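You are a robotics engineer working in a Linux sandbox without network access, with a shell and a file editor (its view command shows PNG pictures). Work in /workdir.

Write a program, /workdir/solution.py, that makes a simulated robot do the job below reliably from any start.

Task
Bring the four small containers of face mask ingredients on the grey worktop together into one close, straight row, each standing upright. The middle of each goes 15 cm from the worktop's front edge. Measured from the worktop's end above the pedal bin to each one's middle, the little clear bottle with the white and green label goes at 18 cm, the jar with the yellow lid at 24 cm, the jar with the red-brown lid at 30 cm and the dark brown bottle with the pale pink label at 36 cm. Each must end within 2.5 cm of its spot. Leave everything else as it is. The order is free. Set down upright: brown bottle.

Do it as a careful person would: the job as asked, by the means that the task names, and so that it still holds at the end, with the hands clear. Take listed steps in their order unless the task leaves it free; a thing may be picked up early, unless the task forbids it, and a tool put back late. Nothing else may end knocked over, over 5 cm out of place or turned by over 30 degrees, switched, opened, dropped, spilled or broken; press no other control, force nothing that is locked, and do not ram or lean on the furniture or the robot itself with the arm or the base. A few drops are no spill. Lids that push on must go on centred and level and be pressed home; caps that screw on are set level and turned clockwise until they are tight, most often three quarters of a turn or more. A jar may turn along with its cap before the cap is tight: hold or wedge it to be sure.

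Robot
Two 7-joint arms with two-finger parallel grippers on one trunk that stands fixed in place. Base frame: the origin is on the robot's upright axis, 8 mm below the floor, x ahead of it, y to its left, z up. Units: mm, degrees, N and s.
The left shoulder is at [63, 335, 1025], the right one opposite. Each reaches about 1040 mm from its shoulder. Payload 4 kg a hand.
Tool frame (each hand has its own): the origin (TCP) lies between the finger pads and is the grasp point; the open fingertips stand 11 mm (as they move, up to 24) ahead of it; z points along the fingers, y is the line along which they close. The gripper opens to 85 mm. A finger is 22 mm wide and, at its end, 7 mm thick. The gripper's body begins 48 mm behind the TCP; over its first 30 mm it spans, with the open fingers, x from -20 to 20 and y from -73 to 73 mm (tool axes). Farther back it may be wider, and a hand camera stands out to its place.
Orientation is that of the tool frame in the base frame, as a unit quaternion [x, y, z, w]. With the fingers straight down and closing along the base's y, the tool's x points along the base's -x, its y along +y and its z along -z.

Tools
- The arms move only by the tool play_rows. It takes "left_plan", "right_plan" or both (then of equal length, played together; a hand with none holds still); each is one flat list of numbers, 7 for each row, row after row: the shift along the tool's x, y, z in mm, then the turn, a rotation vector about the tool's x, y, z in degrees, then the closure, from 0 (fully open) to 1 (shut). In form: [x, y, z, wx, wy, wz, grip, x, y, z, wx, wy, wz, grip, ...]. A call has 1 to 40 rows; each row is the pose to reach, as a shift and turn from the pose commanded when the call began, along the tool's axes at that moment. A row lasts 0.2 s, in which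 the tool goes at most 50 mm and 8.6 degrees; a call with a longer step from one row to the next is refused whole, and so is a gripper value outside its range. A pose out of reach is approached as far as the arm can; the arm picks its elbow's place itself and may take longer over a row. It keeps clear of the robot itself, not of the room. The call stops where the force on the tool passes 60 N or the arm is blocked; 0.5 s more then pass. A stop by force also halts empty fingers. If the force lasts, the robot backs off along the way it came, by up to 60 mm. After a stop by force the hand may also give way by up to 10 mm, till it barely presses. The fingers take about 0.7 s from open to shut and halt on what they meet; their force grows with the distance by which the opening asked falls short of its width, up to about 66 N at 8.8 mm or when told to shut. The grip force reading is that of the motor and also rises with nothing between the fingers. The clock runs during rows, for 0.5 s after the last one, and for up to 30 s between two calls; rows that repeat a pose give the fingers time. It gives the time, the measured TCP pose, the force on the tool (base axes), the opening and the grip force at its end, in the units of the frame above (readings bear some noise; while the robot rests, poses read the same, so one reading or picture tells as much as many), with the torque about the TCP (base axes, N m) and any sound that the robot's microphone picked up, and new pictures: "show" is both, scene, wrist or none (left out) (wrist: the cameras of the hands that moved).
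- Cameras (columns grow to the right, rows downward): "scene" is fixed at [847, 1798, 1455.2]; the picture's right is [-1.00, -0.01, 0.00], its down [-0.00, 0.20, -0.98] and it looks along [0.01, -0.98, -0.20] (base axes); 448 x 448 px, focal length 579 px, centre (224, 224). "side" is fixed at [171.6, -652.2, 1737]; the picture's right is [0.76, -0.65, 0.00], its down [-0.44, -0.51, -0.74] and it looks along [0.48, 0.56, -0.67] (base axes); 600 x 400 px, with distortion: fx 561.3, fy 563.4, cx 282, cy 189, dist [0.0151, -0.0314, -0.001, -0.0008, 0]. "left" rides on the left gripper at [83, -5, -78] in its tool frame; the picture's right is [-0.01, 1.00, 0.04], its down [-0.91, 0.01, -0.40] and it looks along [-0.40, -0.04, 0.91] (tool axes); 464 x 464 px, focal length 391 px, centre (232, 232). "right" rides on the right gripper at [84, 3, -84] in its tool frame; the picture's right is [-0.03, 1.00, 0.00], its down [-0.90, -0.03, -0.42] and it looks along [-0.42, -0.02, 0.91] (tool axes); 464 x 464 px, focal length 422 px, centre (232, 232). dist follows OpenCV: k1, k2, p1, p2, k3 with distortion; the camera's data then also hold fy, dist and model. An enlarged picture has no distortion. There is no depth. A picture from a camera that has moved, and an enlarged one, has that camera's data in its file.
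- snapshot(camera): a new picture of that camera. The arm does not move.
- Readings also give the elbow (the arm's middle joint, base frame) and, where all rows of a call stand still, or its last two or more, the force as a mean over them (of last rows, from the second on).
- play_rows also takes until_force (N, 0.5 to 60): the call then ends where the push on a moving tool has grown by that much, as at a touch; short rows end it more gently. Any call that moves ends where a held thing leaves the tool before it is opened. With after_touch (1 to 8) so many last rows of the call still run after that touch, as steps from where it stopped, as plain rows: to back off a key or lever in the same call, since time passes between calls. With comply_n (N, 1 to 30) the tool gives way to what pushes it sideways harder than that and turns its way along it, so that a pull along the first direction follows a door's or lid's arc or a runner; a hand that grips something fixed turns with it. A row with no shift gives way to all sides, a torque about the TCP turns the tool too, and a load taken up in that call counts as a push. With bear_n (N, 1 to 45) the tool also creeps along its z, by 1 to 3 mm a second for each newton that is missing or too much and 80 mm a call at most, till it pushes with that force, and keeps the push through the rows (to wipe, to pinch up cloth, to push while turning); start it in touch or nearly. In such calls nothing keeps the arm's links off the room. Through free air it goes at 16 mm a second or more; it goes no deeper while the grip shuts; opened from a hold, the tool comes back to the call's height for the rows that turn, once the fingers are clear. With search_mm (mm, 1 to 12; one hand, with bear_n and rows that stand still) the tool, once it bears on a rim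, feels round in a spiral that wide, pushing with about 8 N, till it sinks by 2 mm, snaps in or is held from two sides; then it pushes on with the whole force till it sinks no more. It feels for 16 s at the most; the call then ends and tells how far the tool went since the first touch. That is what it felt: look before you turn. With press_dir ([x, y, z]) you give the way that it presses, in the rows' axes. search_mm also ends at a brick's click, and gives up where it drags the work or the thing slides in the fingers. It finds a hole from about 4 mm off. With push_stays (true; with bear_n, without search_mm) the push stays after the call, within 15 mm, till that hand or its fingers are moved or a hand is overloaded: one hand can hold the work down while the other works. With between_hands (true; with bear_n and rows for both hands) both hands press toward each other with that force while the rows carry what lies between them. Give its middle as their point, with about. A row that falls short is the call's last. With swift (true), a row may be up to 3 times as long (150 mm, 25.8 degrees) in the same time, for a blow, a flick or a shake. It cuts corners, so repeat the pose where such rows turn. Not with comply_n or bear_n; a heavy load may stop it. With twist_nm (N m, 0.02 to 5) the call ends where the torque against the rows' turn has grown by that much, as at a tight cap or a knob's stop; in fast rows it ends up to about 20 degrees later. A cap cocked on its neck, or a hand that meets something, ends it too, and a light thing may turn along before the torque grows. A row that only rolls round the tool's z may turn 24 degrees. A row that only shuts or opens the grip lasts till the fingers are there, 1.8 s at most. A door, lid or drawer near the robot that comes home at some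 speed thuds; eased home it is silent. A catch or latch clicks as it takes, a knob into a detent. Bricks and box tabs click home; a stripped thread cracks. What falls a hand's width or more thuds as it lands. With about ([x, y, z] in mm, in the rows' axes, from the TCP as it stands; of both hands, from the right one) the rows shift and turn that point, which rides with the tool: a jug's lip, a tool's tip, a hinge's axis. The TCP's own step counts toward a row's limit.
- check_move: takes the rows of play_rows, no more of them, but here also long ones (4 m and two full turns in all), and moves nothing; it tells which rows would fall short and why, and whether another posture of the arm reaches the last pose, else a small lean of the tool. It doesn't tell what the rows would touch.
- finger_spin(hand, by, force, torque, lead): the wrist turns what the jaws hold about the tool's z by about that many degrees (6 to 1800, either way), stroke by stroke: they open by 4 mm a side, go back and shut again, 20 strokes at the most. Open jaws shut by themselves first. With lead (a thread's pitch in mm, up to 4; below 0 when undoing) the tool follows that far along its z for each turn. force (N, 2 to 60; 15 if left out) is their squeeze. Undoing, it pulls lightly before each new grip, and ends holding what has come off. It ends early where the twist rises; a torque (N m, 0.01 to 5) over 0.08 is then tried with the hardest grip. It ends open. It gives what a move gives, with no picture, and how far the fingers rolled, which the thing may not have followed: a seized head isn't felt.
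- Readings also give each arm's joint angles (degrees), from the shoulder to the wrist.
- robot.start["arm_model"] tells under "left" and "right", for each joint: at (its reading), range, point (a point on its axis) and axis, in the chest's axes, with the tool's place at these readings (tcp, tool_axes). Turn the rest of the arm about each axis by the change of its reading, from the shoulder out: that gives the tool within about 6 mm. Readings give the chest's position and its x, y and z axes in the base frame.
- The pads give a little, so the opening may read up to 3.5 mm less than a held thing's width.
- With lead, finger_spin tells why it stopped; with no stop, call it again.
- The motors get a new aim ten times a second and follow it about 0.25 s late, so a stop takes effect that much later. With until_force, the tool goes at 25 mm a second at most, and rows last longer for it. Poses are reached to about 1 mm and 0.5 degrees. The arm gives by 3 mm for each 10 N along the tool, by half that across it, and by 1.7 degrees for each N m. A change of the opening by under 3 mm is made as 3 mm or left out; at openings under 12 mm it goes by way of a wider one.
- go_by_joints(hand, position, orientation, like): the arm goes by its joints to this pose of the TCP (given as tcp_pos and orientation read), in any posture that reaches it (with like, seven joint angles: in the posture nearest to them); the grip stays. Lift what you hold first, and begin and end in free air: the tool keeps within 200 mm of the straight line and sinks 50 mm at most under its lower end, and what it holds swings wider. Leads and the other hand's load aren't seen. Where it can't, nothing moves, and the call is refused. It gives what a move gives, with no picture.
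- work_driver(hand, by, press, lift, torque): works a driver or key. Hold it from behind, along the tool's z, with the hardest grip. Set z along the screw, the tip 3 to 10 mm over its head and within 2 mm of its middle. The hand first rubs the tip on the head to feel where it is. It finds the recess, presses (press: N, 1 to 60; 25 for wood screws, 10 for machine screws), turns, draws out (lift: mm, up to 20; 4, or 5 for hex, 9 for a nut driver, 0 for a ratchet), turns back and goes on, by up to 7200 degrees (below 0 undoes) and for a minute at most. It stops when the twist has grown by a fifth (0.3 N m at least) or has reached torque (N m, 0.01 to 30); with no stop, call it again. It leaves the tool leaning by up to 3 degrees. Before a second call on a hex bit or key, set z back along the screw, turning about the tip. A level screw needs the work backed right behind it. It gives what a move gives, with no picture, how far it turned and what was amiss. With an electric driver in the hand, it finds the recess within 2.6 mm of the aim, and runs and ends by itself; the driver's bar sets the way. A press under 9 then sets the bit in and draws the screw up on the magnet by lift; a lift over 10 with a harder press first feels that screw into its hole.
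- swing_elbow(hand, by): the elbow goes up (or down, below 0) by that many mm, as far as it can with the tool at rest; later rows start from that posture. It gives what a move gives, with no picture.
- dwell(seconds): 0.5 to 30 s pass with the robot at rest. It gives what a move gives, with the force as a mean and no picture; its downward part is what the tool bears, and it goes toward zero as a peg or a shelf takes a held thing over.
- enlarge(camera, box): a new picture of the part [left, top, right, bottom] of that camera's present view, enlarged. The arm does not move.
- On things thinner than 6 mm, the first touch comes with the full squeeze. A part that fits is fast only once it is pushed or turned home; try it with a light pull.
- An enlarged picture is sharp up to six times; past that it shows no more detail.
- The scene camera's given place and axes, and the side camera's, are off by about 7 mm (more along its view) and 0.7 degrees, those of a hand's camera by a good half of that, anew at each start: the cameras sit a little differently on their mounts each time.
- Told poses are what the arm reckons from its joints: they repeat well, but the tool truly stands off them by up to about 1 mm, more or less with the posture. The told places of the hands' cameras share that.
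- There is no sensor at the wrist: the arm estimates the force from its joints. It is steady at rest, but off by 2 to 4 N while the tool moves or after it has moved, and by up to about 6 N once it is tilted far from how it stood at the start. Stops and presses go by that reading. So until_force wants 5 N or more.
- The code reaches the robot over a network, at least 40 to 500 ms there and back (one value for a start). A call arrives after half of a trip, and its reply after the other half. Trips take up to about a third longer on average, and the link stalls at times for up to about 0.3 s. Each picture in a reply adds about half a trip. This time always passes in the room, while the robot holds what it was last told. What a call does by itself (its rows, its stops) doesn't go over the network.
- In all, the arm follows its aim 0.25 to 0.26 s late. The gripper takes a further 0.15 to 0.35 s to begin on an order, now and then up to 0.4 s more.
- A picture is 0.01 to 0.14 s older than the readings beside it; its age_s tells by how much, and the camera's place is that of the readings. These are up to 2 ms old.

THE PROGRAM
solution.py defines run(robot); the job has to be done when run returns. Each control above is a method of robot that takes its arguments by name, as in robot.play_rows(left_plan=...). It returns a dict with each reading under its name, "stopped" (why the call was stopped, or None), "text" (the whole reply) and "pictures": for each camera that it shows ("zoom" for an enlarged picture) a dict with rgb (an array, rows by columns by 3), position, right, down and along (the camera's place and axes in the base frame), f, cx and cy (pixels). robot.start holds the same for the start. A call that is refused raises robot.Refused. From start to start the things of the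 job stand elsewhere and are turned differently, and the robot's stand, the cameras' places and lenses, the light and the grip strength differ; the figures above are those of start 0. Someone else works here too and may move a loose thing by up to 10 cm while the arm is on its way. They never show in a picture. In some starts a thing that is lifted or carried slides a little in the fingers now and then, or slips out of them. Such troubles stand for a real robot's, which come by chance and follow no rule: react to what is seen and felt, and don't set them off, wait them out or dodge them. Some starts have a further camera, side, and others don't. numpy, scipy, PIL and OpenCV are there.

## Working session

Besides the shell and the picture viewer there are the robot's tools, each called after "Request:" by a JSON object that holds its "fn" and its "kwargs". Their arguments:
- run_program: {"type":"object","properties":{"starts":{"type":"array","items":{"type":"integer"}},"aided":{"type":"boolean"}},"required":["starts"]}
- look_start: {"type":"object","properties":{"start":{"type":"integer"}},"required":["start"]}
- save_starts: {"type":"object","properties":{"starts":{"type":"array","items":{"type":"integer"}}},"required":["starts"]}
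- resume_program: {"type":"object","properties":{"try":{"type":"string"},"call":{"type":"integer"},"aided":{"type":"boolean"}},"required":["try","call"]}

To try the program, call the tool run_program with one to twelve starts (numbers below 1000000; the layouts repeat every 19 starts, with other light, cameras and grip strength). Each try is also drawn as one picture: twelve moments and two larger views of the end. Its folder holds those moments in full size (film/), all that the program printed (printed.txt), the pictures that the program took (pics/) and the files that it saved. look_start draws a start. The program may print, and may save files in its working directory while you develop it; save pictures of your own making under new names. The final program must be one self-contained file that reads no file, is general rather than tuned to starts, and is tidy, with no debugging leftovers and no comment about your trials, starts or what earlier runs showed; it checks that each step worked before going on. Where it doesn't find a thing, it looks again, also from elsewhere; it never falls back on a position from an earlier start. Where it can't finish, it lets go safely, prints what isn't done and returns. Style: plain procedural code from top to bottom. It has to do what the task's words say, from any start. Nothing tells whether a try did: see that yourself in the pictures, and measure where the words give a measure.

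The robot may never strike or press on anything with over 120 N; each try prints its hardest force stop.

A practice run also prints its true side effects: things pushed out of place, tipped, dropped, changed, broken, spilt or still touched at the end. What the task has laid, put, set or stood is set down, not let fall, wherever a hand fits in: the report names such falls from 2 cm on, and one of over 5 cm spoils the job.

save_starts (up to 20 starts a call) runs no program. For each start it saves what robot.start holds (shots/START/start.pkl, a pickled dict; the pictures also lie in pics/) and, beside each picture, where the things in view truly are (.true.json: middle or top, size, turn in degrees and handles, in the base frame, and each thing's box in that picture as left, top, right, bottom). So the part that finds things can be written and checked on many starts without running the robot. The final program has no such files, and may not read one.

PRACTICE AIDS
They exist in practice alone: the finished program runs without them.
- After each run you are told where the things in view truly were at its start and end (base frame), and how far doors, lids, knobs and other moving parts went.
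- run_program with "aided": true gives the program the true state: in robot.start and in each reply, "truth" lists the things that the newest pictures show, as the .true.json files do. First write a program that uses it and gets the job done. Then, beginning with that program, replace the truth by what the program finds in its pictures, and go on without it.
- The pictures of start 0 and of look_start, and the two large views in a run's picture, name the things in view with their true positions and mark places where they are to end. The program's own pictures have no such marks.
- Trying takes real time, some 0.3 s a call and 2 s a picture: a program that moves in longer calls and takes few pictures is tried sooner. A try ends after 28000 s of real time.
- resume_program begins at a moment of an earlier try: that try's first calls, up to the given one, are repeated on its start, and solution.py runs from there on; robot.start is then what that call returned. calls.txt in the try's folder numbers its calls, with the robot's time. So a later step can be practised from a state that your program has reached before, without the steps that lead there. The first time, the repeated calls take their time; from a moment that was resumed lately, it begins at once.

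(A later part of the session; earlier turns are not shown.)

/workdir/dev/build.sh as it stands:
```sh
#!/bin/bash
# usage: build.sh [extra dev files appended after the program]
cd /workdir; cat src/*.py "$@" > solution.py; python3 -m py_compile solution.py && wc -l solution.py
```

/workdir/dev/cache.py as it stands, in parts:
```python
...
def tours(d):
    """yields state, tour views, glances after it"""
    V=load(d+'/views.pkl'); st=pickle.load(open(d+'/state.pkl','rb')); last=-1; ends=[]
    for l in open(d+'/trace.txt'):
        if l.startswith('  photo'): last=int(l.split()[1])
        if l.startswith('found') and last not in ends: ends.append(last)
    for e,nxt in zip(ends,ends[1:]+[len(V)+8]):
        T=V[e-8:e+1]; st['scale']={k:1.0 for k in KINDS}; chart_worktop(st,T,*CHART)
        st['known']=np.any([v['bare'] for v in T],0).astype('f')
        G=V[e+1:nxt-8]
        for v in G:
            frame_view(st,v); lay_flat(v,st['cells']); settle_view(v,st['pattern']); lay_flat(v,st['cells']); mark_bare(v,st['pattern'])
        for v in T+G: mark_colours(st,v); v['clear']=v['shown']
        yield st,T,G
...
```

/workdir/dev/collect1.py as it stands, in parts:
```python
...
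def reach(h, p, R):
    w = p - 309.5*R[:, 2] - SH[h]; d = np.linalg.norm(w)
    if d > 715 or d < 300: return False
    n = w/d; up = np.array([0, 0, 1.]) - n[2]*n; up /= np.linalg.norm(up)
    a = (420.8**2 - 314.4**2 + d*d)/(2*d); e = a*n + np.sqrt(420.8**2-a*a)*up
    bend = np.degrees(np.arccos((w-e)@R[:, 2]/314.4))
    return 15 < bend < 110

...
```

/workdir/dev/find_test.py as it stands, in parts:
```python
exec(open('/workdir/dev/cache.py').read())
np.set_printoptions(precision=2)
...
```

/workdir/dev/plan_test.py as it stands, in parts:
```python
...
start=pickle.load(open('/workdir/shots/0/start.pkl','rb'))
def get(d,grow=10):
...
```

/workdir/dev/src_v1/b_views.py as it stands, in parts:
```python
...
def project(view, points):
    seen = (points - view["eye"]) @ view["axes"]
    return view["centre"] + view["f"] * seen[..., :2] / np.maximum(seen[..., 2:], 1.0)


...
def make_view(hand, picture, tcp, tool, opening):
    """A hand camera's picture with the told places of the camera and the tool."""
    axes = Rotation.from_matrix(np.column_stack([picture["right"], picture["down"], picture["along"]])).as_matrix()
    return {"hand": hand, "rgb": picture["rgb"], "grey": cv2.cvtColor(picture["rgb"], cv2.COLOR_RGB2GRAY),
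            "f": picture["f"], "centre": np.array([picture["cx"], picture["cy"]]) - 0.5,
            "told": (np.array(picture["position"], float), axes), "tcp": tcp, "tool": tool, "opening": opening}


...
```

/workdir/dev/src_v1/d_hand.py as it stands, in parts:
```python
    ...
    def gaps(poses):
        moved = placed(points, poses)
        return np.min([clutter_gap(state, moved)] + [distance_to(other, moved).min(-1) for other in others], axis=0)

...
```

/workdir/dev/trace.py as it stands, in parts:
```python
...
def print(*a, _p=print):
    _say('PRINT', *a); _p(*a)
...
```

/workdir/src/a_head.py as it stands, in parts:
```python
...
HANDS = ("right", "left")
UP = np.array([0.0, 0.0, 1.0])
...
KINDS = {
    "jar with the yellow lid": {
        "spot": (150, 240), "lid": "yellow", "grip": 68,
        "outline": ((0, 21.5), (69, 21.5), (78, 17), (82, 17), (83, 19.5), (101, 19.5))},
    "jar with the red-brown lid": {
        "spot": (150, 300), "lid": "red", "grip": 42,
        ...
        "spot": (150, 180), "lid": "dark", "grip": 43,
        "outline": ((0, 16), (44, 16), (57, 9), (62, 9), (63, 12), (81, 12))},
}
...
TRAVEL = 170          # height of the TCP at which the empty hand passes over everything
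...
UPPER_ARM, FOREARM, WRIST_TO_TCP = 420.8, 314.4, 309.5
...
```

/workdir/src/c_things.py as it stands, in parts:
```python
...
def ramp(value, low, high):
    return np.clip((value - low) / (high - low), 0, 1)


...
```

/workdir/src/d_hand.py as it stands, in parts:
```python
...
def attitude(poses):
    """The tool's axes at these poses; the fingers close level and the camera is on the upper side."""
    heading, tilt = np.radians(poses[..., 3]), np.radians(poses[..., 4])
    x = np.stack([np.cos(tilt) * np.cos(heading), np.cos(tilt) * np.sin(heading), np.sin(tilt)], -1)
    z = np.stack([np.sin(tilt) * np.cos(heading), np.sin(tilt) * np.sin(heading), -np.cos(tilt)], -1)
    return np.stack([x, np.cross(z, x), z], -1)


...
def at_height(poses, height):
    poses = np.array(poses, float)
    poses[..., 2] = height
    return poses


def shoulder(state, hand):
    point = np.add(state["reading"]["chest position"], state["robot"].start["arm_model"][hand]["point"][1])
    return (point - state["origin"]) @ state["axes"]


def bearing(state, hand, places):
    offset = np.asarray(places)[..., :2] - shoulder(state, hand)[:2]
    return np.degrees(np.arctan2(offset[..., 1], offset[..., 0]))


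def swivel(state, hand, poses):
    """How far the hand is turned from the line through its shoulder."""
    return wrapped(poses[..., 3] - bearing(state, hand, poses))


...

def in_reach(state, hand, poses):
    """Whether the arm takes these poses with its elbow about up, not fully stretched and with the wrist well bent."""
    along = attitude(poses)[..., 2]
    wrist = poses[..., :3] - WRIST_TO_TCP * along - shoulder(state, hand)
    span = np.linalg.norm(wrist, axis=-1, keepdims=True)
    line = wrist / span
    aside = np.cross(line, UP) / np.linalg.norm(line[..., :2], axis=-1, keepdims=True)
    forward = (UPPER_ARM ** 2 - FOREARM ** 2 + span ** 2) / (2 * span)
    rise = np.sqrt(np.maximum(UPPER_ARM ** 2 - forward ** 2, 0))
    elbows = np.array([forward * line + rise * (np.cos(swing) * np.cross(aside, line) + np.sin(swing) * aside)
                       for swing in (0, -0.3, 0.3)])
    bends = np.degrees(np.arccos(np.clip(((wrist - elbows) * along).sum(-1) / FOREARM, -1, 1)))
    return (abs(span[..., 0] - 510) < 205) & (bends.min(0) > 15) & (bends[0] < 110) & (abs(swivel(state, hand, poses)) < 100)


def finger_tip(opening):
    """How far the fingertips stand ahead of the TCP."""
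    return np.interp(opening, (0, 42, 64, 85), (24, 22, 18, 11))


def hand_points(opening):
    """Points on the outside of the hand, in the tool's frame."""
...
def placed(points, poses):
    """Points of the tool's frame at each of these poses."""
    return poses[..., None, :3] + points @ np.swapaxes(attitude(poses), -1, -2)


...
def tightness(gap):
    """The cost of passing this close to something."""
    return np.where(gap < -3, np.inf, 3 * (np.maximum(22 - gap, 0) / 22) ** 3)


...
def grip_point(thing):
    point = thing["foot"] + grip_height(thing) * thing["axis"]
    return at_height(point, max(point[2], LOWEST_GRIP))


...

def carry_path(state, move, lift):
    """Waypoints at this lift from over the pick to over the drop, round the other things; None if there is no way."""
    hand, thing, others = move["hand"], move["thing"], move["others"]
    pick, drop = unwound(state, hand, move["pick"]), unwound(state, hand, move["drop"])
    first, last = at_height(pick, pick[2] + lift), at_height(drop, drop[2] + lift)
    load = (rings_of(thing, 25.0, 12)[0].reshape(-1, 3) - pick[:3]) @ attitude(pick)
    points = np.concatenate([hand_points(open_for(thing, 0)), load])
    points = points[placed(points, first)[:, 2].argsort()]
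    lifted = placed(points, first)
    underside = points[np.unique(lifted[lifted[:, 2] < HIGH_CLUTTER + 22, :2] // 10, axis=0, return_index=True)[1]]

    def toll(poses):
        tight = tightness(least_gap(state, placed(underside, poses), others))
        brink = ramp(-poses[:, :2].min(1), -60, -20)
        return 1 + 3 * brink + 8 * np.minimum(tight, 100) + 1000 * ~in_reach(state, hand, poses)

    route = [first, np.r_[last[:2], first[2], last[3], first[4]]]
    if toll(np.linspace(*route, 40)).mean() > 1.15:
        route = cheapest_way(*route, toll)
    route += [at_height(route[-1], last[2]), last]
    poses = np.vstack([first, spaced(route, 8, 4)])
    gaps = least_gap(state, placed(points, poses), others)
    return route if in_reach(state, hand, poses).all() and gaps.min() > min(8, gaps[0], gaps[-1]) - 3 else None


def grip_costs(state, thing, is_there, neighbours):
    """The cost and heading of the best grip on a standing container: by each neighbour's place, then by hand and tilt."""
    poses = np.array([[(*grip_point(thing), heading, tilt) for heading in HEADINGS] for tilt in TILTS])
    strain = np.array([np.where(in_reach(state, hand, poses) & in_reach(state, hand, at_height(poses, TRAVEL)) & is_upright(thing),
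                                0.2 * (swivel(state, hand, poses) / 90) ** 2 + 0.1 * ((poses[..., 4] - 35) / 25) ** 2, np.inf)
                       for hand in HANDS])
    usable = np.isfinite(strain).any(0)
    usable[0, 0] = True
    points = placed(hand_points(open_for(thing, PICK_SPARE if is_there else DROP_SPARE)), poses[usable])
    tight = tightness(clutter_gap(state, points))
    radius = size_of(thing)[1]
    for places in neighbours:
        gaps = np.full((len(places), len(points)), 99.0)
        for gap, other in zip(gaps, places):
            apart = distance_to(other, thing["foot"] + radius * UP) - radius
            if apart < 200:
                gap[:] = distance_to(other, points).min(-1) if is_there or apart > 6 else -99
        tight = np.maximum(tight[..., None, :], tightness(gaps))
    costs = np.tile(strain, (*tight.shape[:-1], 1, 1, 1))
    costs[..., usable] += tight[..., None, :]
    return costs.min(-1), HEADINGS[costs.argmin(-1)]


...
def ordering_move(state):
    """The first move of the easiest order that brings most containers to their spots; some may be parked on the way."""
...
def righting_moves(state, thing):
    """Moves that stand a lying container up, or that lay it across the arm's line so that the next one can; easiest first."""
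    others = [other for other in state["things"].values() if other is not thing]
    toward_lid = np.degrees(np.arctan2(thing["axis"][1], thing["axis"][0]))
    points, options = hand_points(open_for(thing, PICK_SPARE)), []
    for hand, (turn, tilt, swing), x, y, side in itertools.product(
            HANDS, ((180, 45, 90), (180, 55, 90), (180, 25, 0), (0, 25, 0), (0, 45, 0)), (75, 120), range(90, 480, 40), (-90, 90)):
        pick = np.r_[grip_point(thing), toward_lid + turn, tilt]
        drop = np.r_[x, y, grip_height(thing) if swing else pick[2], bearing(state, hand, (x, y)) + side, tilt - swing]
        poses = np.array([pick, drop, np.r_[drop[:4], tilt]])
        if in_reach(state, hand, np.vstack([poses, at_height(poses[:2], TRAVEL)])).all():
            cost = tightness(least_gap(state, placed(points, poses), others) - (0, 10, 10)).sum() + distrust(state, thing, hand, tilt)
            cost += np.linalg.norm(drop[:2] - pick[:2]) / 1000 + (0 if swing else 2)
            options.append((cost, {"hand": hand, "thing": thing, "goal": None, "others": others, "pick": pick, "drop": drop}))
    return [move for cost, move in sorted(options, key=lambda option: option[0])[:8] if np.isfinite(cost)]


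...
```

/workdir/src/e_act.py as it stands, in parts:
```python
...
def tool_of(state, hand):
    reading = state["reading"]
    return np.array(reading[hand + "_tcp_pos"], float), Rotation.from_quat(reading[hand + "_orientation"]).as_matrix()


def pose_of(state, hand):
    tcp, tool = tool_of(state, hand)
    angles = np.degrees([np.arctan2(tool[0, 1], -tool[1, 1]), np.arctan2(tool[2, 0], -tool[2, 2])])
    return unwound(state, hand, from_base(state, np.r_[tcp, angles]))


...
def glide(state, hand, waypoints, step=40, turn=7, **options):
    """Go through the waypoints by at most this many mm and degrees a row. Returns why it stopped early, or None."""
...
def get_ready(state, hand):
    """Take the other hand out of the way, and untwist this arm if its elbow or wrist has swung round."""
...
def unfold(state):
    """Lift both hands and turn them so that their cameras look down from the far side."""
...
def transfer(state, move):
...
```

```bash
cd /workdir && python3 - <<'E'
p='src/a_head.py'; s=open(p).read()
s=s.replace('((0, 16), (44, 16), (57, 9), (62, 9), (63, 12), (81, 12))','((0, 15.7), (44, 15.7), (57, 9), (62, 9), (63, 11.6), (80, 11.6))')
open(p,'w').write(s)
p='src/d_hand.py'; s=open(p).read()
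s=s.replace("3 * (np.maximum(22 - gap, 0) / 22) ** 3","6 * (np.maximum(24 - gap, 0) / 24) ** 4")
s=s.replace("HIGH_CLUTTER + 22","HIGH_CLUTTER + 24")
open(p,'w').write(s)
p='dev/cache.py'; s=open(p).read()
s=s.replace("    for e,nxt in zip(ends,ends[1:]+[len(V)+8]):","    N=8 if int(d.split('/')[-1][:3])<10 else 9\n    for e,nxt in zip(ends,ends[1:]+[len(V)+N]):").replace("V[e-8:","V[e-N:").replace("nxt-8]","nxt-N]")
open(p,'w').write(s)
E
python3 dev/plan_test.py runs/007_start{6,9}
cat > dev/topple.py <<'E'

# practice only: lay one container on its side first, to exercise the recovery
_choose_row = choose_row
def choose_row(state):
    _choose_row(state)
    seed = int(abs(state['robot'].start['left_tcp_pos'][0]) * 10)
    name = list(KINDS)[(2, 3, 0, 3)[seed % 4]]
    thing = state['things'][name]; others = [t for t in state['things'].values() if t is not thing]
    costs, headings = grip_costs(state, thing, True, [[o] for o in others])
    h = costs[0, 0, 0, :, 4].argmin(); hand = HANDS[h]
    for place, side in itertools.product(((110, 230), (90, 180), (100, 150)), ((60, 75, 90), (-60, -75, -90))[seed // 4 % 2]):
        move = dict(hand=hand, thing=thing, goal=None, others=others, pick=np.r_[grip_point(thing), headings[0, 0, 0, h, 4], 45],
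                    drop=np.r_[place, 30, bearing(state, hand, place) + side, -45])
        move['route'] = carry_path(state, move, 50)
        if move['route']:
            print('laying', name, hand, place, side); transfer(state, move); break
E
bash dev/build.sh dev/trace.py dev/topple.py
```

```text
runs/007_start6
   turm r tilt 35 lift 30 gaps [91. 24. 23.] [21, 470, 45] [140, 300, 22] 20.1s
   rose l tilt 55 lift 30 gaps [20.  9.  9.] [145, 134, -15] [138, 45, -30] [138, 45, -60] [66, 270, -75] [66, 360, -60] [140, 360, -60] 7.7s
   oil  l tilt 35 lift 30 gaps [99. 25. 21.] [30, 70, -53] [140, 180, -22] 5.1s
   spic l tilt 35 lift 30 gaps [23.  7.  3.] [204, 528, -60] [126, 495, -60] [54, 345, -60] [78, 240, -60] [126, 240, -60] [140, 240, -60] 4.7s !!
runs/007_start9
   spic l tilt 35 lift 30 gaps [29. 30. 30.] [156, 302, 15] [55, 130, 8] 5.7s
   rose r tilt 30 lift 30 gaps [13. 13. 20.] [136, 80, 68] [144, 105, 37] [144, 360, 52] 5.4s
   turm r tilt 40 lift 30 gaps [18. 11. 13.] [62, 430, 52] [62, 420, 52] [62, 300, 68] [126, 300, 68] [144, 300, 68] 5.3s
   spic l tilt 45 lift 30 gaps [36. 12. 13.] [55, 130, -22] [138, 130, -7] [144, 240, 67] 4.9s
   oil  r tilt 25 lift 30 gaps [82. 11. 11.] [73, 31, 68] [144, 180, 60] 4.3s
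1252 solution.py
```

```bash
cd /workdir && cat > dev/t.py <<'E'
__name__='x'
exec(open('/workdir/dev/plan_test.py').read())
src=open('src/d_hand.py').read(); src=src[src.index('def carry_path'):src.index('def grip_costs')]
exec(src.replace("    return route if","    print(thing['name'][-12:],hand,pick,drop,(~in_reach(state, hand, poses)).sum(),np.array([gaps[0],gaps.min(),gaps[-1]]),[o['foot'][:2].round().tolist() for o in others])\n    return route if"))
st=get('runs/007_start6'); ordering_move(st)
E
python3 dev/t.py
```

```text
brown bottle left [150.  450.   65.    7.5  55. ] [140. 360.  65. -60.  55.] 6 [18.5  8.8  8.8] [[140.0, 240.0], [140.0, 300.0], [140.0, 180.0]]
ed-brown lid left [ 20.5 469.7  42.  -45.   50. ] [140. 300.  42. -60.  50.] 2 [47.   6.6  6.6] [[140.0, 240.0], [150.0, 450.0], [140.0, 180.0]]
e yellow lid left [203.6 527.7  68.  -60.   40. ] [140.  240.   68.  -52.5  40. ] 0 [13.2 10.7 10.7] [[21.0, 470.0], [150.0, 450.0], [140.0, 180.0]]
clear bottle left [ 30.1  69.8  43.  -52.5  35. ] [140.  180.   43.  -22.5  35. ] 0 [99.  24.8 24.8] [[204.0, 528.0], [21.0, 470.0], [150.0, 450.0]]
brown bottle right [145.1 133.7  65.    7.5  35. ] [150.  450.   65.    7.5  35. ] 0 [25.1 21.2 21.2] [[204.0, 528.0], [21.0, 470.0], [30.0, 70.0]]
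clear bottle right [30.1 69.8 43.  30.  55. ] [140. 180.  43.  60.  55.] 0 [99.   5.7  5.7] [[140.0, 240.0], [140.0, 300.0], [140.0, 360.0]]
brown bottle left [145.1 133.7  65.    0.   55. ] [140. 360.  65. -60.  55.] 6 [26.7  8.8  8.8] [[140.0, 240.0], [140.0, 300.0], [30.0, 70.0]]
ed-brown lid left [ 20.5 469.7  42.  -45.   50. ] [140. 300.  42. -60.  50.] 2 [47.   6.6  6.6] [[140.0, 240.0], [145.0, 134.0], [30.0, 70.0]]
e yellow lid left [203.6 527.7  68.  -60.   35. ] [140.  240.   68.  -22.5  35. ] 0 [13.2 12.6 24.9] [[21.0, 470.0], [145.0, 134.0], [30.0, 70.0]]
brown bottle left [150.  90.  65.   0.  60.] [140. 360.  65. -60.  60.] 0 [21.6 10.3 10.3] [[140.0, 240.0], [140.0, 300.0], [140.0, 180.0]]
ed-brown lid left [ 20.5 469.7  42.  -45.   50. ] [140. 300.  42. -60.  50.] 2 [47.   6.6  6.6] [[140.0, 240.0], [150.0, 90.0], [140.0, 180.0]]
e yellow lid left [203.6 527.7  68.  -60.   40. ] [140.  240.   68.  -52.5  40. ] 0 [13.2 10.7 10.7] [[21.0, 470.0], [150.0, 90.0], [140.0, 180.0]]
clear bottle left [ 30.1  69.8  43.  -52.5  35. ] [140.  180.   43.  -22.5  35. ] 0 [57.  20.2 24.8] [[204.0, 528.0], [21.0, 470.0], [150.0, 90.0]]
brown bottle right [145.1 133.7  65.    7.5  35. ] [150.   90.   65.    7.5  35. ] 0 [25.1 24.2 25.2] [[204.0, 528.0], [21.0, 470.0], [30.0, 70.0]]
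brown bottle left [ 55. 210.  65. -15.  55.] [140. 360.  65. -60.  55.] 7 [31.3  8.8  8.8] [[140.0, 240.0], [140.0, 300.0], [140.0, 180.0]]
ed-brown lid left [ 20.5 469.7  42.  -45.   50. ] [140. 300.  42. -60.  50.] 2 [47.   6.6  6.6] [[140.0, 240.0], [55.0, 210.0], [140.0, 180.0]]
brown bottle right [150.  90.  65.  15.  35.] [ 55.  210.   65.   22.5  35. ] 0 [22.7 16.4 36.8] [[140.0, 240.0], [21.0, 470.0], [140.0, 180.0]]
brown bottle left [ 55. 450.  65.   0.  55.] [140. 360.  65. -60.  55.] 10 [69.8  8.8  8.8] [[140.0, 240.0], [140.0, 300.0], [140.0, 180.0]]
ed-brown lid left [ 55.  290.   42.   -7.5  50. ] [140. 300.  42. -60.  50.] 0 [45.5  6.6  6.6] [[140.0, 240.0], [55.0, 450.0], [140.0, 180.0]]
e yellow lid left [203.6 527.7  68.  -60.   40. ] [140.  240.   68.  -52.5  40. ] 0 [13.2 10.7 10.7] [[55.0, 290.0], [55.0, 450.0], [140.0, 180.0]]
clear bottle left [ 30.1  69.8  43.  -52.5  35. ] [140.  180.   43.  -22.5  35. ] 0 [99.  24.8 24.8] [[204.0, 528.0], [55.0, 290.0], [55.0, 450.0]]
brown bottle right [145.1 133.7  65.    7.5  35. ] [ 55.  450.   65.   37.5  35. ] 0 [25.1 13.3 74.5] [[204.0, 528.0], [55.0, 290.0], [30.0, 70.0]]
ed-brown lid right [ 20.5 469.7  42.   45.   35. ] [ 55. 290.  42.  30.  35.] 0 [87.5 87.4 89.9] [[204.0, 528.0], [145.0, 134.0], [30.0, 70.0]]
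e yellow lid right [ 55.  290.   68.    7.5  55. ] [140. 240.  68.  60.  55.] 9 [43.3  7.8  7.8] [[140.0, 300.0], [140.0, 360.0], [30.0, 70.0]]
brown bottle left [145.1 133.7  65.  -15.   55. ] [140. 360.  65. -60.  55.] 0 [ 20.  -13.1   8.8] [[55.0, 290.0], [140.0, 300.0], [30.0, 70.0]]
e yellow lid left [203.6 527.7  68.  -60.   35. ] [ 55.  290.   68.  -37.5  35. ] 0 [13.2 13.  28.9] [[140.0, 300.0], [145.0, 134.0], [30.0, 70.0]]
ed-brown lid right [ 20.5 469.7  42.   45.   35. ] [140.  300.   42.   22.5  35. ] 0 [87.5 24.  24. ] [[204.0, 528.0], [145.0, 134.0], [30.0, 70.0]]
brown bottle left [ 55. 130.  65. -15.  55.] [140. 360.  65. -60.  55.] 7 [43.3  8.8  8.8] [[140.0, 240.0], [140.0, 300.0], [140.0, 180.0]]
ed-brown lid left [ 20.5 469.7  42.  -45.   50. ] [140. 300.  42. -60.  50.] 2 [47.   6.6  6.6] [[140.0, 240.0], [55.0, 130.0], [140.0, 180.0]]
e yellow lid left [203.6 527.7  68.  -60.   40. ] [140.  240.   68.  -52.5  40. ] 0 [13.2 10.7 10.7] [[21.0, 470.0], [55.0, 130.0], [140.0, 180.0]]
clear bottle right [30.1 69.8 43.  45.  25. ] [140.  180.   43.   -7.5  25. ] 0 [19.3 12.3 21.2] [[204.0, 528.0], [21.0, 470.0], [55.0, 130.0]]
brown bottle left [145.1 133.7  65.  -15.   40. ] [ 55.  130.   65.  -82.5  40. ] 0 [21.6 16.1 19.1] [[204.0, 528.0], [21.0, 470.0], [30.0, 70.0]]
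brown bottle left [ 55. 210.  65. -15.  55.] [140. 360.  65. -60.  55.] 7 [31.3  8.8  8.8] [[140.0, 240.0], [140.0, 300.0], [30.0, 70.0]]
ed-brown lid left [ 20.5 469.7  42.  -45.   50. ] [140. 300.  42. -60.  50.] 2 [47.   6.6  6.6] [[140.0, 240.0], [55.0, 210.0], [30.0, 70.0]]
brown bottle right [145.1 133.7  65.    7.5  35. ] [ 55.  210.   65.   22.5  35. ] 0 [25.1 18.9 47.2] [[140.0, 240.0], [21.0, 470.0], [30.0, 70.0]]
e yellow lid left [203.6 527.7  68.  -60.   35. ] [140. 240.  68. -60.  35.] 0 [13.2  6.9  6.9] [[140.0, 300.0], [140.0, 360.0], [140.0, 180.0]]
clear bottle left [ 30.1  69.8  43.  -52.5  35. ] [140.  180.   43.  -22.5  35. ] 0 [99.  24.8 24.8] [[204.0, 528.0], [140.0, 300.0], [140.0, 360.0]]
brown bottle left [145.1 133.7  65.  -15.   55. ] [140. 360.  65. -60.  55.] 0 [20.   8.8  8.8] [[204.0, 528.0], [140.0, 300.0], [30.0, 70.0]]
```

```bash
cd /workdir && python3 - <<'E'
p='src/d_hand.py'; s=open(p).read()
s=s.replace(s[s.index('def in_reach'):s.index('def finger_tip')],'''def strain(state, hand, poses):
    """How awkward these poses are for the arm with its elbow up, a straight wrist above all; infinite if out of reach."""
    along = attitude(poses)[..., 2]
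    wrist = poses[..., :3] - WRIST_TO_TCP * along - shoulder(state, hand)
    span = np.linalg.norm(wrist, axis=-1, keepdims=True)
    line = wrist / span
    above = UP - line[..., 2:] * line
    forward = (UPPER_ARM ** 2 - FOREARM ** 2 + span ** 2) / (2 * span)
    rise = np.sqrt(np.maximum(UPPER_ARM ** 2 - forward ** 2, 0))
    elbow = forward * line + rise * above / np.linalg.norm(above, axis=-1, keepdims=True)
    bend = np.degrees(np.arccos(np.clip(((wrist - elbow) * along).sum(-1) / FOREARM, -1, 1)))
    turn = swivel(state, hand, poses)
    cost = 0.2 * (turn / 90) ** 2 + 0.1 * ((abs(poses[..., 4]) - 35) / 25) ** 2 + 0.5 * ramp(-bend, -30, -12)
    return np.where((abs(span[..., 0] - 510) < 205) & (bend < 110) & (abs(turn) < 100), cost, np.inf)


def in_reach(state, hand, poses):
    return np.isfinite(strain(state, hand, poses)).all()


''')
s=s.replace("1000 * ~in_reach(state, hand, poses)","np.minimum(strain(state, hand, poses), 1000)")
s=s.replace(".mean() > 1.15:",".mean() > 1.3:")
s=s.replace("in_reach(state, hand, poses).all() and","in_reach(state, hand, poses) and")
s=s.replace("at_height(poses[:2], TRAVEL)])).all():","at_height(poses[:2], TRAVEL)])):")
s=s.replace(s[s.index("    strain = np.array([np.where"):s.index("    usable[0, 0]")],'''    strains = np.array([np.maximum(strain(state, hand, poses), strain(state, hand, at_height(poses, TRAVEL))) for hand in HANDS])
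    usable = np.isfinite(strains).any(0)
''').replace("np.tile(strain, ","np.tile(strains, ")
open(p,'w').write(s)
E
python3 dev/plan_test.py runs/007_start{6,9,8}; bash dev/build.sh dev/trace.py dev/topple.py
```

```text
runs/007_start6
   rose r tilt 35 lift 30 gaps [27. 21. 22.] [145, 134, -8] [150, 450, 8] 6.2s
   oil  l tilt 35 lift 30 gaps [99. 25. 23.] [30, 70, -53] [140, 180, -22] 5.6s
   spic l tilt 40 lift 30 gaps [22. 10. 11.] [204, 528, -60] [102, 510, -45] [78, 435, -30] [126, 240, -52] [140, 240, -52] 5.6s
   turm l tilt 50 lift 30 gaps [41.  7.  8.] [21, 470, -45] [114, 300, -60] [140, 300, -60] 5.5s
   rose l tilt 55 lift 30 gaps [20.  9.  9.] [150, 450, 8] [140, 360, -60] 5.1s
runs/007_start9
   spic l tilt 30 lift 30 gaps [30. 32. 29.] [156, 302, 15] [55, 130, 8] 4.8s
   rose l tilt 30 lift 30 gaps [13. 29. 23.] [136, 80, 0] [144, 360, 23] 5.1s
   turm l tilt 40 lift 30 gaps [45. 11. 13.] [62, 430, 0] [90, 300, 45] [144, 300, 68] 4.9s
   spic l tilt 45 lift 30 gaps [39. 12. 13.] [55, 130, -30] [144, 240, 67] 4.5s
   oil  r tilt 25 lift 30 gaps [67. 11. 11.] [73, 31, 98] [144, 180, 60] 4.5s
runs/007_start8
   turm l tilt 35 lift 30 gaps [46. 33. 84.] [61, 445, 30] [150, 300, 15] 4.4s
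   rose r tilt 35 lift 30 gaps [20. 14. 18.] [174, 60, 83] [78, 285, 90] [90, 360, 90] [138, 360, 90] [150, 360, 90] 4.5s
   spic l tilt 55 lift 30 gaps [39. 14. 17.] [129, 486, 0] [78, 375, 0] [102, 240, 45] [150, 240, 75] 4.2s
   oil  r tilt 35 lift 30 gaps [99. 20. 23.] [71, 45, 38] [150, 180, 90] 3.8s
1255 solution.py
```

Request:
{"fn": "run_program", "kwargs": {"starts": [2,5,13,14,17], "aided": true}}

```text
start 2: the program ran to its end; ended at 1904 s after 926 calls; force stops 0; side effects: rose water tipped; picture: runs/010_start2/film.png
truly, at the start (base frame, mm): oil dropper bottle middle [515.0, -163.0, 942.0], turned -45.0 degrees; right sink unit worktop top [895.0, -56.0, 902.0], turned -135.0 degrees; spice jar middle [852.0, 53.0, 952.0], turned -51.0 degrees; turmeric jar middle [791.0, 126.0, 938.0], turned -45.0 degrees; rose water bottle middle [546.0, -228.0, 953.0], turned 90.0 degrees; lid middle [515.0, -163.0, 976.0], turned -45.0 degrees; lid middle [546.0, -228.0, 998.0], turned 90.0 degrees
truly, at the end (base frame, mm): oil dropper bottle middle [515.0, -163.0, 942.0], turned -45.0 degrees; right sink unit worktop top [895.0, -56.0, 902.0], turned -135.0 degrees; spice jar middle [852.0, 53.0, 952.0], turned -51.0 degrees; turmeric jar middle [702.0, -26.0, 938.0], turned -30.0 degrees; rose water bottle middle [580.0, -26.0, 923.0], turned 30.0 degrees; lid middle [515.0, -163.0, 976.0], turned -45.0 degrees
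truly, parts that move: right sink unit cupboard door turns from 0 (shut) to 94 (open) degrees: 0 at the start, 0 to 0 on the way, 0 at the end
laying brown bottle right (110, 230) -90
Looking again: the right hand did not get there (stopped in row 28 (right hand): the force on the tool changed by as much as was asked; the commanded pose now lies on the row's line, as far along as the tool got).
Looking again: the brown bottle is not between the fingers.
Looking again: the brown bottle is not between the fingers.
Looking again: the brown bottle is not between the fingers.
Looking again: the brown bottle is not between the fingers.
Not done: the jar with the yellow lid stands 229 mm from its spot.
Done: the jar with the red-brown lid stands 0 mm from its spot.
Not done: the brown bottle lies on its side.
Not done: the clear bottle stands 115 mm from its spot.

start 5: the program ran to its end; ended at 277 s after 103 calls; force stops 0; side effects: none; picture: runs/010_start5/film.png
truly, at the start (base frame, mm): oil dropper bottle middle [529.0, -141.0, 957.0], turned -47.0 degrees; right sink unit worktop top [964.0, -60.0, 917.0], turned -137.0 degrees; spice jar middle [906.0, 148.0, 967.0], turned -98.0 degrees; turmeric jar middle [814.0, 139.0, 954.0], turned -47.0 degrees; rose water bottle middle [606.0, -174.0, 969.0], turned 15.0 degrees; lid middle [529.0, -141.0, 992.0], turned -47.0 degrees; lid middle [606.0, -174.0, 1014.0], turned 15.0 degrees
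truly, at the end (base frame, mm): oil dropper bottle middle [684.0, -104.0, 957.0], turned -10.0 degrees; right sink unit worktop top [964.0, -60.0, 917.0], turned -137.0 degrees; spice jar middle [727.0, -64.0, 967.0], turned -83.0 degrees; turmeric jar middle [770.0, -23.0, 954.0], turned -2.0 degrees; rose water bottle middle [814.0, 18.0, 969.0], turned 37.0 degrees; lid middle [684.0, -104.0, 992.0], turned -10.0 degrees
Done: the jar with the yellow lid stands 1 mm from its spot.
Done: the jar with the red-brown lid stands 0 mm from its spot.
Done: the brown bottle stands 1 mm from its spot.
Done: the clear bottle stands 1 mm from its spot.

start 13: the program ran to its end; ended at 229 s after 101 calls; force stops 0; side effects: none; picture: runs/010_start13/film.png
truly, at the start (base frame, mm): oil dropper bottle middle [636.0, -178.0, 942.0], turned 6.0 degrees; right sink unit worktop top [839.0, 167.0, 902.0], turned -84.0 degrees; spice jar middle [669.0, 196.0, 952.0], turned -25.0 degrees; turmeric jar middle [585.0, 219.0, 938.0], turned 6.0 degrees; rose water bottle middle [718.0, -174.0, 953.0], turned -29.0 degrees; lid middle [585.0, 219.0, 971.0], turned 6.0 degrees; lid middle [669.0, 196.0, 996.0], turned -25.0 degrees; yellow sponge middle [643.0, 319.0, 918.0]; lid middle [636.0, -178.0, 976.0], turned 6.0 degrees
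truly, at the end (base frame, mm): oil dropper bottle middle [705.0, -83.0, 942.0], turned 51.0 degrees; right sink unit worktop top [839.0, 167.0, 902.0], turned -84.0 degrees; spice jar middle [697.0, -25.0, 952.0], turned -40.0 degrees; turmeric jar middle [692.0, 35.0, 938.0], turned -76.0 degrees; rose water bottle middle [687.0, 95.0, 953.0], turned -82.0 degrees; yellow sponge middle [643.0, 319.0, 918.0]
Done: the jar with the yellow lid stands 2 mm from its spot.
Done: the jar with the red-brown lid stands 0 mm from its spot.
Done: the brown bottle stands 1 mm from its spot.
Done: the clear bottle stands 1 mm from its spot.

start 14: the program ran to its end; ended at 288 s after 116 calls; force stops 0; side effects: none; picture: runs/010_start14/film.png
truly, at the start (base frame, mm): oil dropper bottle middle [479.0, -158.0, 946.0], turned -48.0 degrees; right sink unit worktop top [924.0, -137.0, 906.0], turned -138.0 degrees; spice jar middle [819.0, 9.0, 956.0], turned 138.0 degrees; turmeric jar middle [770.0, 117.0, 943.0], turned -48.0 degrees; rose water bottle middle [537.0, -290.0, 958.0], turned -57.0 degrees; lid middle [479.0, -158.0, 981.0], turned -48.0 degrees; lid middle [537.0, -290.0, 1003.0], turned -57.0 degrees; lid middle [770.0, 117.0, 975.0], turned -48.0 degrees; lid middle [819.0, 9.0, 1001.0], turned 138.0 degrees
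truly, at the end (base frame, mm): oil dropper bottle middle [637.0, -168.0, 946.0], turned -10.0 degrees; right sink unit worktop top [924.0, -137.0, 906.0], turned -138.0 degrees; spice jar middle [680.0, -130.0, 956.0], turned 168.0 degrees; turmeric jar middle [725.0, -89.0, 943.0], turned 4.0 degrees; rose water bottle middle [770.0, -49.0, 958.0], turned -44.0 degrees; lid middle [637.0, -168.0, 981.0], turned -10.0 degrees; lid middle [680.0, -130.0, 1001.0], turned 168.0 degrees
Done: the jar with the yellow lid stands 10 mm from its spot.
Done: the jar with the red-brown lid stands 10 mm from its spot.
Done: the brown bottle stands 11 mm from its spot.
Done: the clear bottle stands 10 mm from its spot.

start 17: the program ran to its end; ended at 104 s after 52 calls; force stops 0; side effects: essential oil tipped; picture: runs/010_start17/film.png
truly, at the start (base frame, mm): oil dropper bottle middle [539.0, -101.0, 955.0], turned -45.0 degrees; right sink unit worktop top [930.0, -2.0, 916.0], turned -135.0 degrees; spice jar middle [757.0, 55.0, 965.0], turned 7.0 degrees; turmeric jar middle [814.0, 191.0, 952.0], turned -45.0 degrees; rose water bottle middle [564.0, -182.0, 967.0], turned 64.0 degrees; lid middle [539.0, -101.0, 990.0], turned -45.0 degrees; lid middle [564.0, -182.0, 1012.0], turned 64.0 degrees; lid middle [757.0, 55.0, 1010.0], turned 7.0 degrees
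truly, at the end (base frame, mm): oil dropper bottle middle [613.0, -15.0, 931.0], turned 148.0 degrees; right sink unit worktop top [930.0, -2.0, 916.0], turned -135.0 degrees; spice jar middle [757.0, 55.0, 965.0], turned 7.0 degrees; turmeric jar middle [814.0, 191.0, 952.0], turned -45.0 degrees; rose water bottle middle [566.0, -186.0, 967.0], turned 64.0 degrees; lid middle [596.0, -45.0, 931.0], turned 148.0 degrees; lid middle [757.0, 55.0, 1010.0], turned 7.0 degrees; lid middle [566.0, -186.0, 1012.0], turned 64.0 degrees; lid middle [814.0, 191.0, 984.0], turned -45.0 degrees; dish rack middle [920.0, -182.0, 978.0], turned -135.0 degrees
truly, parts that move: right sink unit cupboard door turns from 0 (shut) to 94 (open) degrees: 0 at the start, 0 to 0 on the way, 0 at the end
laying clear bottle left (90, 180) -90
Not done: the robot refused a move (row 1 steps farther than a row can; nothing moved).
Not done: the jar with the yellow lid stands 95 mm from its spot.
Not done: the jar with the red-brown lid stands 180 mm from its spot.
Not done: the brown bottle stands 331 mm from its spot.
Not done: the clear bottle stands 120 mm from its spot.
```

```bash
cd /workdir && tail -22 runs/010_start17/trace.txt | cut -c1-330; echo; grep -n "laying" -A22 runs/010_start2/trace.txt | grep -v photo | cut -c1-250; grep -n "MOVE brown" runs/010_start2/trace.txt | head -8 | cut -c1-200
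```

```text
  t 70.2 l 9  [102.8  69.3 170.3 -30.1  44.9] open 85.3 0. F [-3.  -2.3  0. ] J [ -1.  33. -48.  83.  -6.  38.  45.] 
  photo 16 oil[103, 70, 40]/0 spi[148, 334, 50]/0 tur[92, 471, 37]/0 ros[178, 30, 52]/0 dis[430, 281, 63]/0
confirm True clear bottle [0.  0.5 0. ] 1. [0.99 0.   0.63 0.92]
  t 72. l 3  [102.9  69.5 170.4 -30.1  44.9] open 53.2 0. F [-3.1 -2.3 -0.1] J [ -1.  33. -48.  83.  -6.  38.  45.] 
  t 78.1 l 28 {'until_force': 10} [102.2  70.5  42.9 -30.1  45.4] open 53.2 0.1 F [-2.  -3.3 -1. ] J [ -1.  43. -48.  95.  -4.  18.  50.] 
  photo 17 oil[103, 70, 40]/0 spi[148, 334, 50]/0 tur[92, 471, 37]/0 ros[178, 30, 52]/0 dis[430, 281, 63]/0
confirm True clear bottle [0.5 0.  0. ] 0.95 [1.   0.   0.67 0.85]
  t 80.6 l 3  [102.   70.4  42.8 -30.1  45.2] open 31.6 56.1 F [-1.9 -3.3 -1. ] J [ -1.  43. -48.  95.  -4.  18.  50.] 
  t 83.8 l 13  [102.7  70.8  93.3 -30.1  45.1] open 31.6 56.3 F [-2.7 -3.3 -0.9] J [ -2.  38. -48.  91.  -5.  26.  48.] 
  t 90.9 l 33  [ 89.1 179.1  80.2 -77.5 -45.2] open 31.6 55.4 F [ 1.  -0.1 -2.1] J [ 47.  62. -16.  32.  56. 104.  72.] 
  photo 18 oil[88, 180, 80]/91 spi[148, 334, 50]/0 tur[92, 471, 37]/0 ros[178, 30, 52]/0 dis[430, 281, 63]/0
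  t 96.6 l 25 {'until_force': 8} [ 88.9 179.8  25.  -77.7 -45.3] open 31.6 55.2 F [ 2.1  0.1 -0.9] J [ 46.  64. -18.  38.  57. 100.  65.] 
  t 98.1 l 3  [ 88.9 179.8  25.  -77.6 -45.2] open 45.1 0.1 F [ 2.1  0.2 -0.8] J [ 46.  64. -18.  38.  57. 100.  65.] 
  t 101.1 l 12  [ 88.9 179.  169.9 -77.7 -45.2] open 45.1 0. F [ 1.6  1.2 -0.5] J [ 51.  68. -11.   1.  61. 118.  93.] 
  t 102.5 l 22  [ 89.  179.1 170.1 -77.7 -45.2] open 85.3 0. F [ 1.3  1.5 -0.6] J [ 51.  68. -11.   1.  61. 118.  93.]  left hand out of reach, approached as far as the arm can: row 1 (row 1: joint 4, 6 at its end (1 is at the shoulder); short by 6.0 mm and 2.0 degrees)
  photo 19 oil[95, 183, 16]/91 spi[148, 334, 50]/0 tur[92, 471, 37]/0 ros[182, 29, 52]/0 dis[430, 281, 63]/0
  t 103.9 l 14  [ 88.1 180.7 169.2 -77.2 -44.9] open 85.3 0. F [ 1.1  0.8 -0.5] J [ 50.  66. -12.   3.  60. 117.  91.]  left hand out of reach, approached as far as the arm can: row 2 (row 2: joint 4, 6 at its end (1 is at the shoulder); short by 8.0 mm and 6.0 degrees)
PRINT Not done: the robot refused a move (row 1 steps farther than a row can; nothing moved).
PRINT Not done: the jar with the yellow lid stands 95 mm from its spot.
PRINT Not done: the jar with the red-brown lid stands 180 mm from its spot.
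PRINT Not done: the brown bottle stands 331 mm from its spot.
PRINT Not done: the clear bottle stands 120 mm from its spot.

45:PRINT laying brown bottle right [110. 230.] -90
46-  t 71.5 l 14  [-321.8  385.   349.8   45.4   28.1] open 85. 0.1 F [0.4 0.3 0.8] J [ -4. -10.   5.  84.  -3.  78.   8.] 
47-  t 74.8 r 10  [132.8 138.3 294.1  67.4  21.8] open 85. 0.1 F [ 0.8  1.  -1.9] J [ -9.  26. -56.  60.  28.  82. -16.] 
49-  t 77.9 r 7  [183.9  49.6 168.4  82.7  45. ] open 85. 0. F [ 0.9  3.1 -3.3] J [-68.  26. -84. 112.  11.  24.  22.] 
51-confirm True brown bottle [0.5 0.  0. ] 1. [1.   0.   0.68 0.9 ]
52-  t 79.7 r 3  [183.9  49.6 168.4  82.7  45. ] open 65.1 0. F [ 1.   3.  -3.4] J [-68.  26. -84. 112.  11.  24.  22.] 
53-  t 84.9 r 23 {'until_force': 10} [185.   47.1  65.5  82.3  45.4] open 65.1 0.1 F [ 1.2  2.8 -3.5] J [-53.  30. -64. 124.  16.   3.  22.] 
55-confirm True brown bottle [-0.5  0.   0. ] 0.91 [1.   0.   0.77 0.81]
56-  t 87.5 r 3  [185.2  47.   65.7  82.2  45.4] open 42.3 48.2 F [ 1.3  2.6 -3.5] J [-53.  30. -64. 124.  16.   3.  22.] 
57-  t 90.5 r 12  [185.4  48.2 114.5  82.7  45.1] open 42.3 48.2 F [ 1.4  1.8 -5.7] J [-61.  29. -75. 118.  14.  14.  22.] 
58-  t 96.3 r 22  [110.3 229.7 106.4 -17.3  44.9] open 42.3 47.7 F [ 0.5  1.5 -2.4] J [ 56.  59.  34.  38.  16.  94. -96.] 
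59-  t 101.3 r 22  [108.7 230.8  82.  -17.5 -44.4] open 42.3 47.8 F [-1.6  1.7 -3.8] J [  7.  58.  -2.  40. -40.  97. -71.] 
61-  t 103.6 r 25 {'until_force': 8} [109.3 230.   71.9 -17.3 -42.7] open 42.3 48.2 F [ 0.5  0.6 -5.3] J [  8.  58.  -2.  41. -39.  96. -71.] stopped in row 8 (right hand): the force on the tool changed by as much as was asked; the commanded pose now
62-  t 105.2 r 3  [109.5 230.1  72.2 -17.4 -42.8] open 57.7 0. F [ 0.9  1.3 -4.4] J [  8.  58.  -2.  41. -39.  96. -71.] 
63-  t 107.6 r 9  [110.2 229.8 170.1 -17.4 -42.8] open 57.7 0.1 F [ 2.1 -0.7 -5.1] J [  8.  58.  -3.  22. -41. 110. -83.] 
64-  t 109. r 22  [110.1 220.5 173.8 -11.4 -39.9] open 85. 0. F [ 1.7  0.5 -2.6] J [  8.  63. -14.   9. -29. 118. -84.]  right hand out of reach, approached as far as the arm can: row 3 (row 3: joint 6 at its end (1 is at the shoulder); short by 10.0
66-  t 111.6 r 17  [105.7 208.5 175.9  -8.  -36.8] open 85. 0. F [ 0.4 -1.5 -3.6] J [  6.  63. -48.  12.   5. 117. -85.]  right hand out of reach, approached as far as the arm can: row 2 (row 2: joint 6 at its end (1 is at the shoulder); short by 5.0
140:MOVE brown bottle right [113.2 230.   28.   52.5  30. ] [150. 360.  65.  90.  30.] 4.6
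177:MOVE brown bottle right [107.9 222.9  28.   -9.   45. ] [ 75.  210.   28.  -14.9  45. ] 0.07
222:MOVE brown bottle right [ 74.3 215.2  28.  165.   45. ] [ 75.  210.   59.  -14.9 -45. ] 0.1
261:MOVE brown bottle right [ 74.3 215.2  28.  165.   45. ] [ 75.  210.   59.  -14.9 -45. ] 0.11
301:MOVE brown bottle right [ 74.3 214.7  28.  -15.   25. ] [ 75.  210.   28.  -14.9  25. ] 0.09
345:MOVE brown bottle right [ 72.8 205.2  28.  165.   45. ] [ 75.  210.   59.  -14.9 -45. ] 0.1
385:MOVE brown bottle right [ 50.8 210.7  28.  165.   45. ] [ 75.  210.   59.  -14.9 -45. ] 0.78
425:MOVE brown bottle right [ 73.3 205.2  28.  -15.   25. ] [ 75.  210.   28.  -14.9  25. ] 0.1
```

```bash
cd /workdir && cat > dev/camlook.py <<'E'

def run(robot):
    state = {"robot": robot, "reading": robot.start, "origin": np.zeros(3), "axes": np.eye(3), "asked": {hand: 85 for hand in HANDS}}
    unfold(state); ims=[]
    for hand in HANDS:
      get_ready(state, hand)
      for pose in ((600,100 if hand=='left' else -100,1250,90,0),(600,100 if hand=='left' else -100,1250,0,0)):
        glide(state,hand,[np.array(pose,float)])
        v=make_view(hand,robot.start['pictures']['scene'],*tool_of(state,hand),85); v['eye'],v['axes']=v['told']
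        c=project(v,np.array(pose[:3])+(0,0,90.)); p=robot.enlarge(camera='scene',box=[int(c[0]-50),int(c[1]-50),int(c[0]+50),int(c[1]+50)])['pictures']['zoom']
        v=make_view(hand,p,*tool_of(state,hand),85); v['eye'],v['axes']=v['told']; im=cv2.resize(p['rgb'][...,::-1],(500,500)); z=500/p['rgb'].shape[0]
        im=(255*(im/255)**.6).astype(np.uint8)
        for q in project(v,placed(hand_points(85),pose_of(state,hand)))*z: cv2.circle(im,tuple(q.round().astype(int).tolist()),0,(0,0,255),-1)
        ims.append(im)
    cv2.imwrite('hand.png',np.vstack([np.hstack(ims[:2]),np.hstack(ims[2:])]))
E
bash dev/build.sh dev/camlook.py
```

```text
1207 solution.py
```

Request:
{"fn": "run_program", "kwargs": {"starts": [17], "aided": true}}

```text
start 17: the program ran to its end; ended at 29 s after 12 calls; force stops 0; side effects: none; picture: runs/011_start17/film.png
truly, at the start (base frame, mm): oil dropper bottle middle [539.0, -101.0, 955.0], turned -45.0 degrees; right sink unit worktop top [930.0, -2.0, 916.0], turned -135.0 degrees; spice jar middle [757.0, 55.0, 965.0], turned 7.0 degrees; turmeric jar middle [814.0, 191.0, 952.0], turned -45.0 degrees; rose water bottle middle [564.0, -182.0, 967.0], turned 64.0 degrees; lid middle [539.0, -101.0, 990.0], turned -45.0 degrees; lid middle [564.0, -182.0, 1012.0], turned 64.0 degrees; lid middle [757.0, 55.0, 1010.0], turned 7.0 degrees
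truly, at the end (base frame, mm): oil dropper bottle middle [539.0, -101.0, 955.0], turned -45.0 degrees; right sink unit worktop top [930.0, -2.0, 916.0], turned -135.0 degrees; spice jar middle [757.0, 55.0, 965.0], turned 7.0 degrees; turmeric jar middle [814.0, 191.0, 952.0], turned -45.0 degrees; rose water bottle middle [564.0, -182.0, 967.0], turned 64.0 degrees; lid middle [564.0, -182.0, 1012.0], turned 64.0 degrees; lid middle [757.0, 55.0, 1010.0], turned 7.0 degrees; lid middle [814.0, 191.0, 984.0], turned -45.0 degrees; lid middle [539.0, -101.0, 990.0], turned -45.0 degrees
```

View /workdir/runs/011_start17/hand.png

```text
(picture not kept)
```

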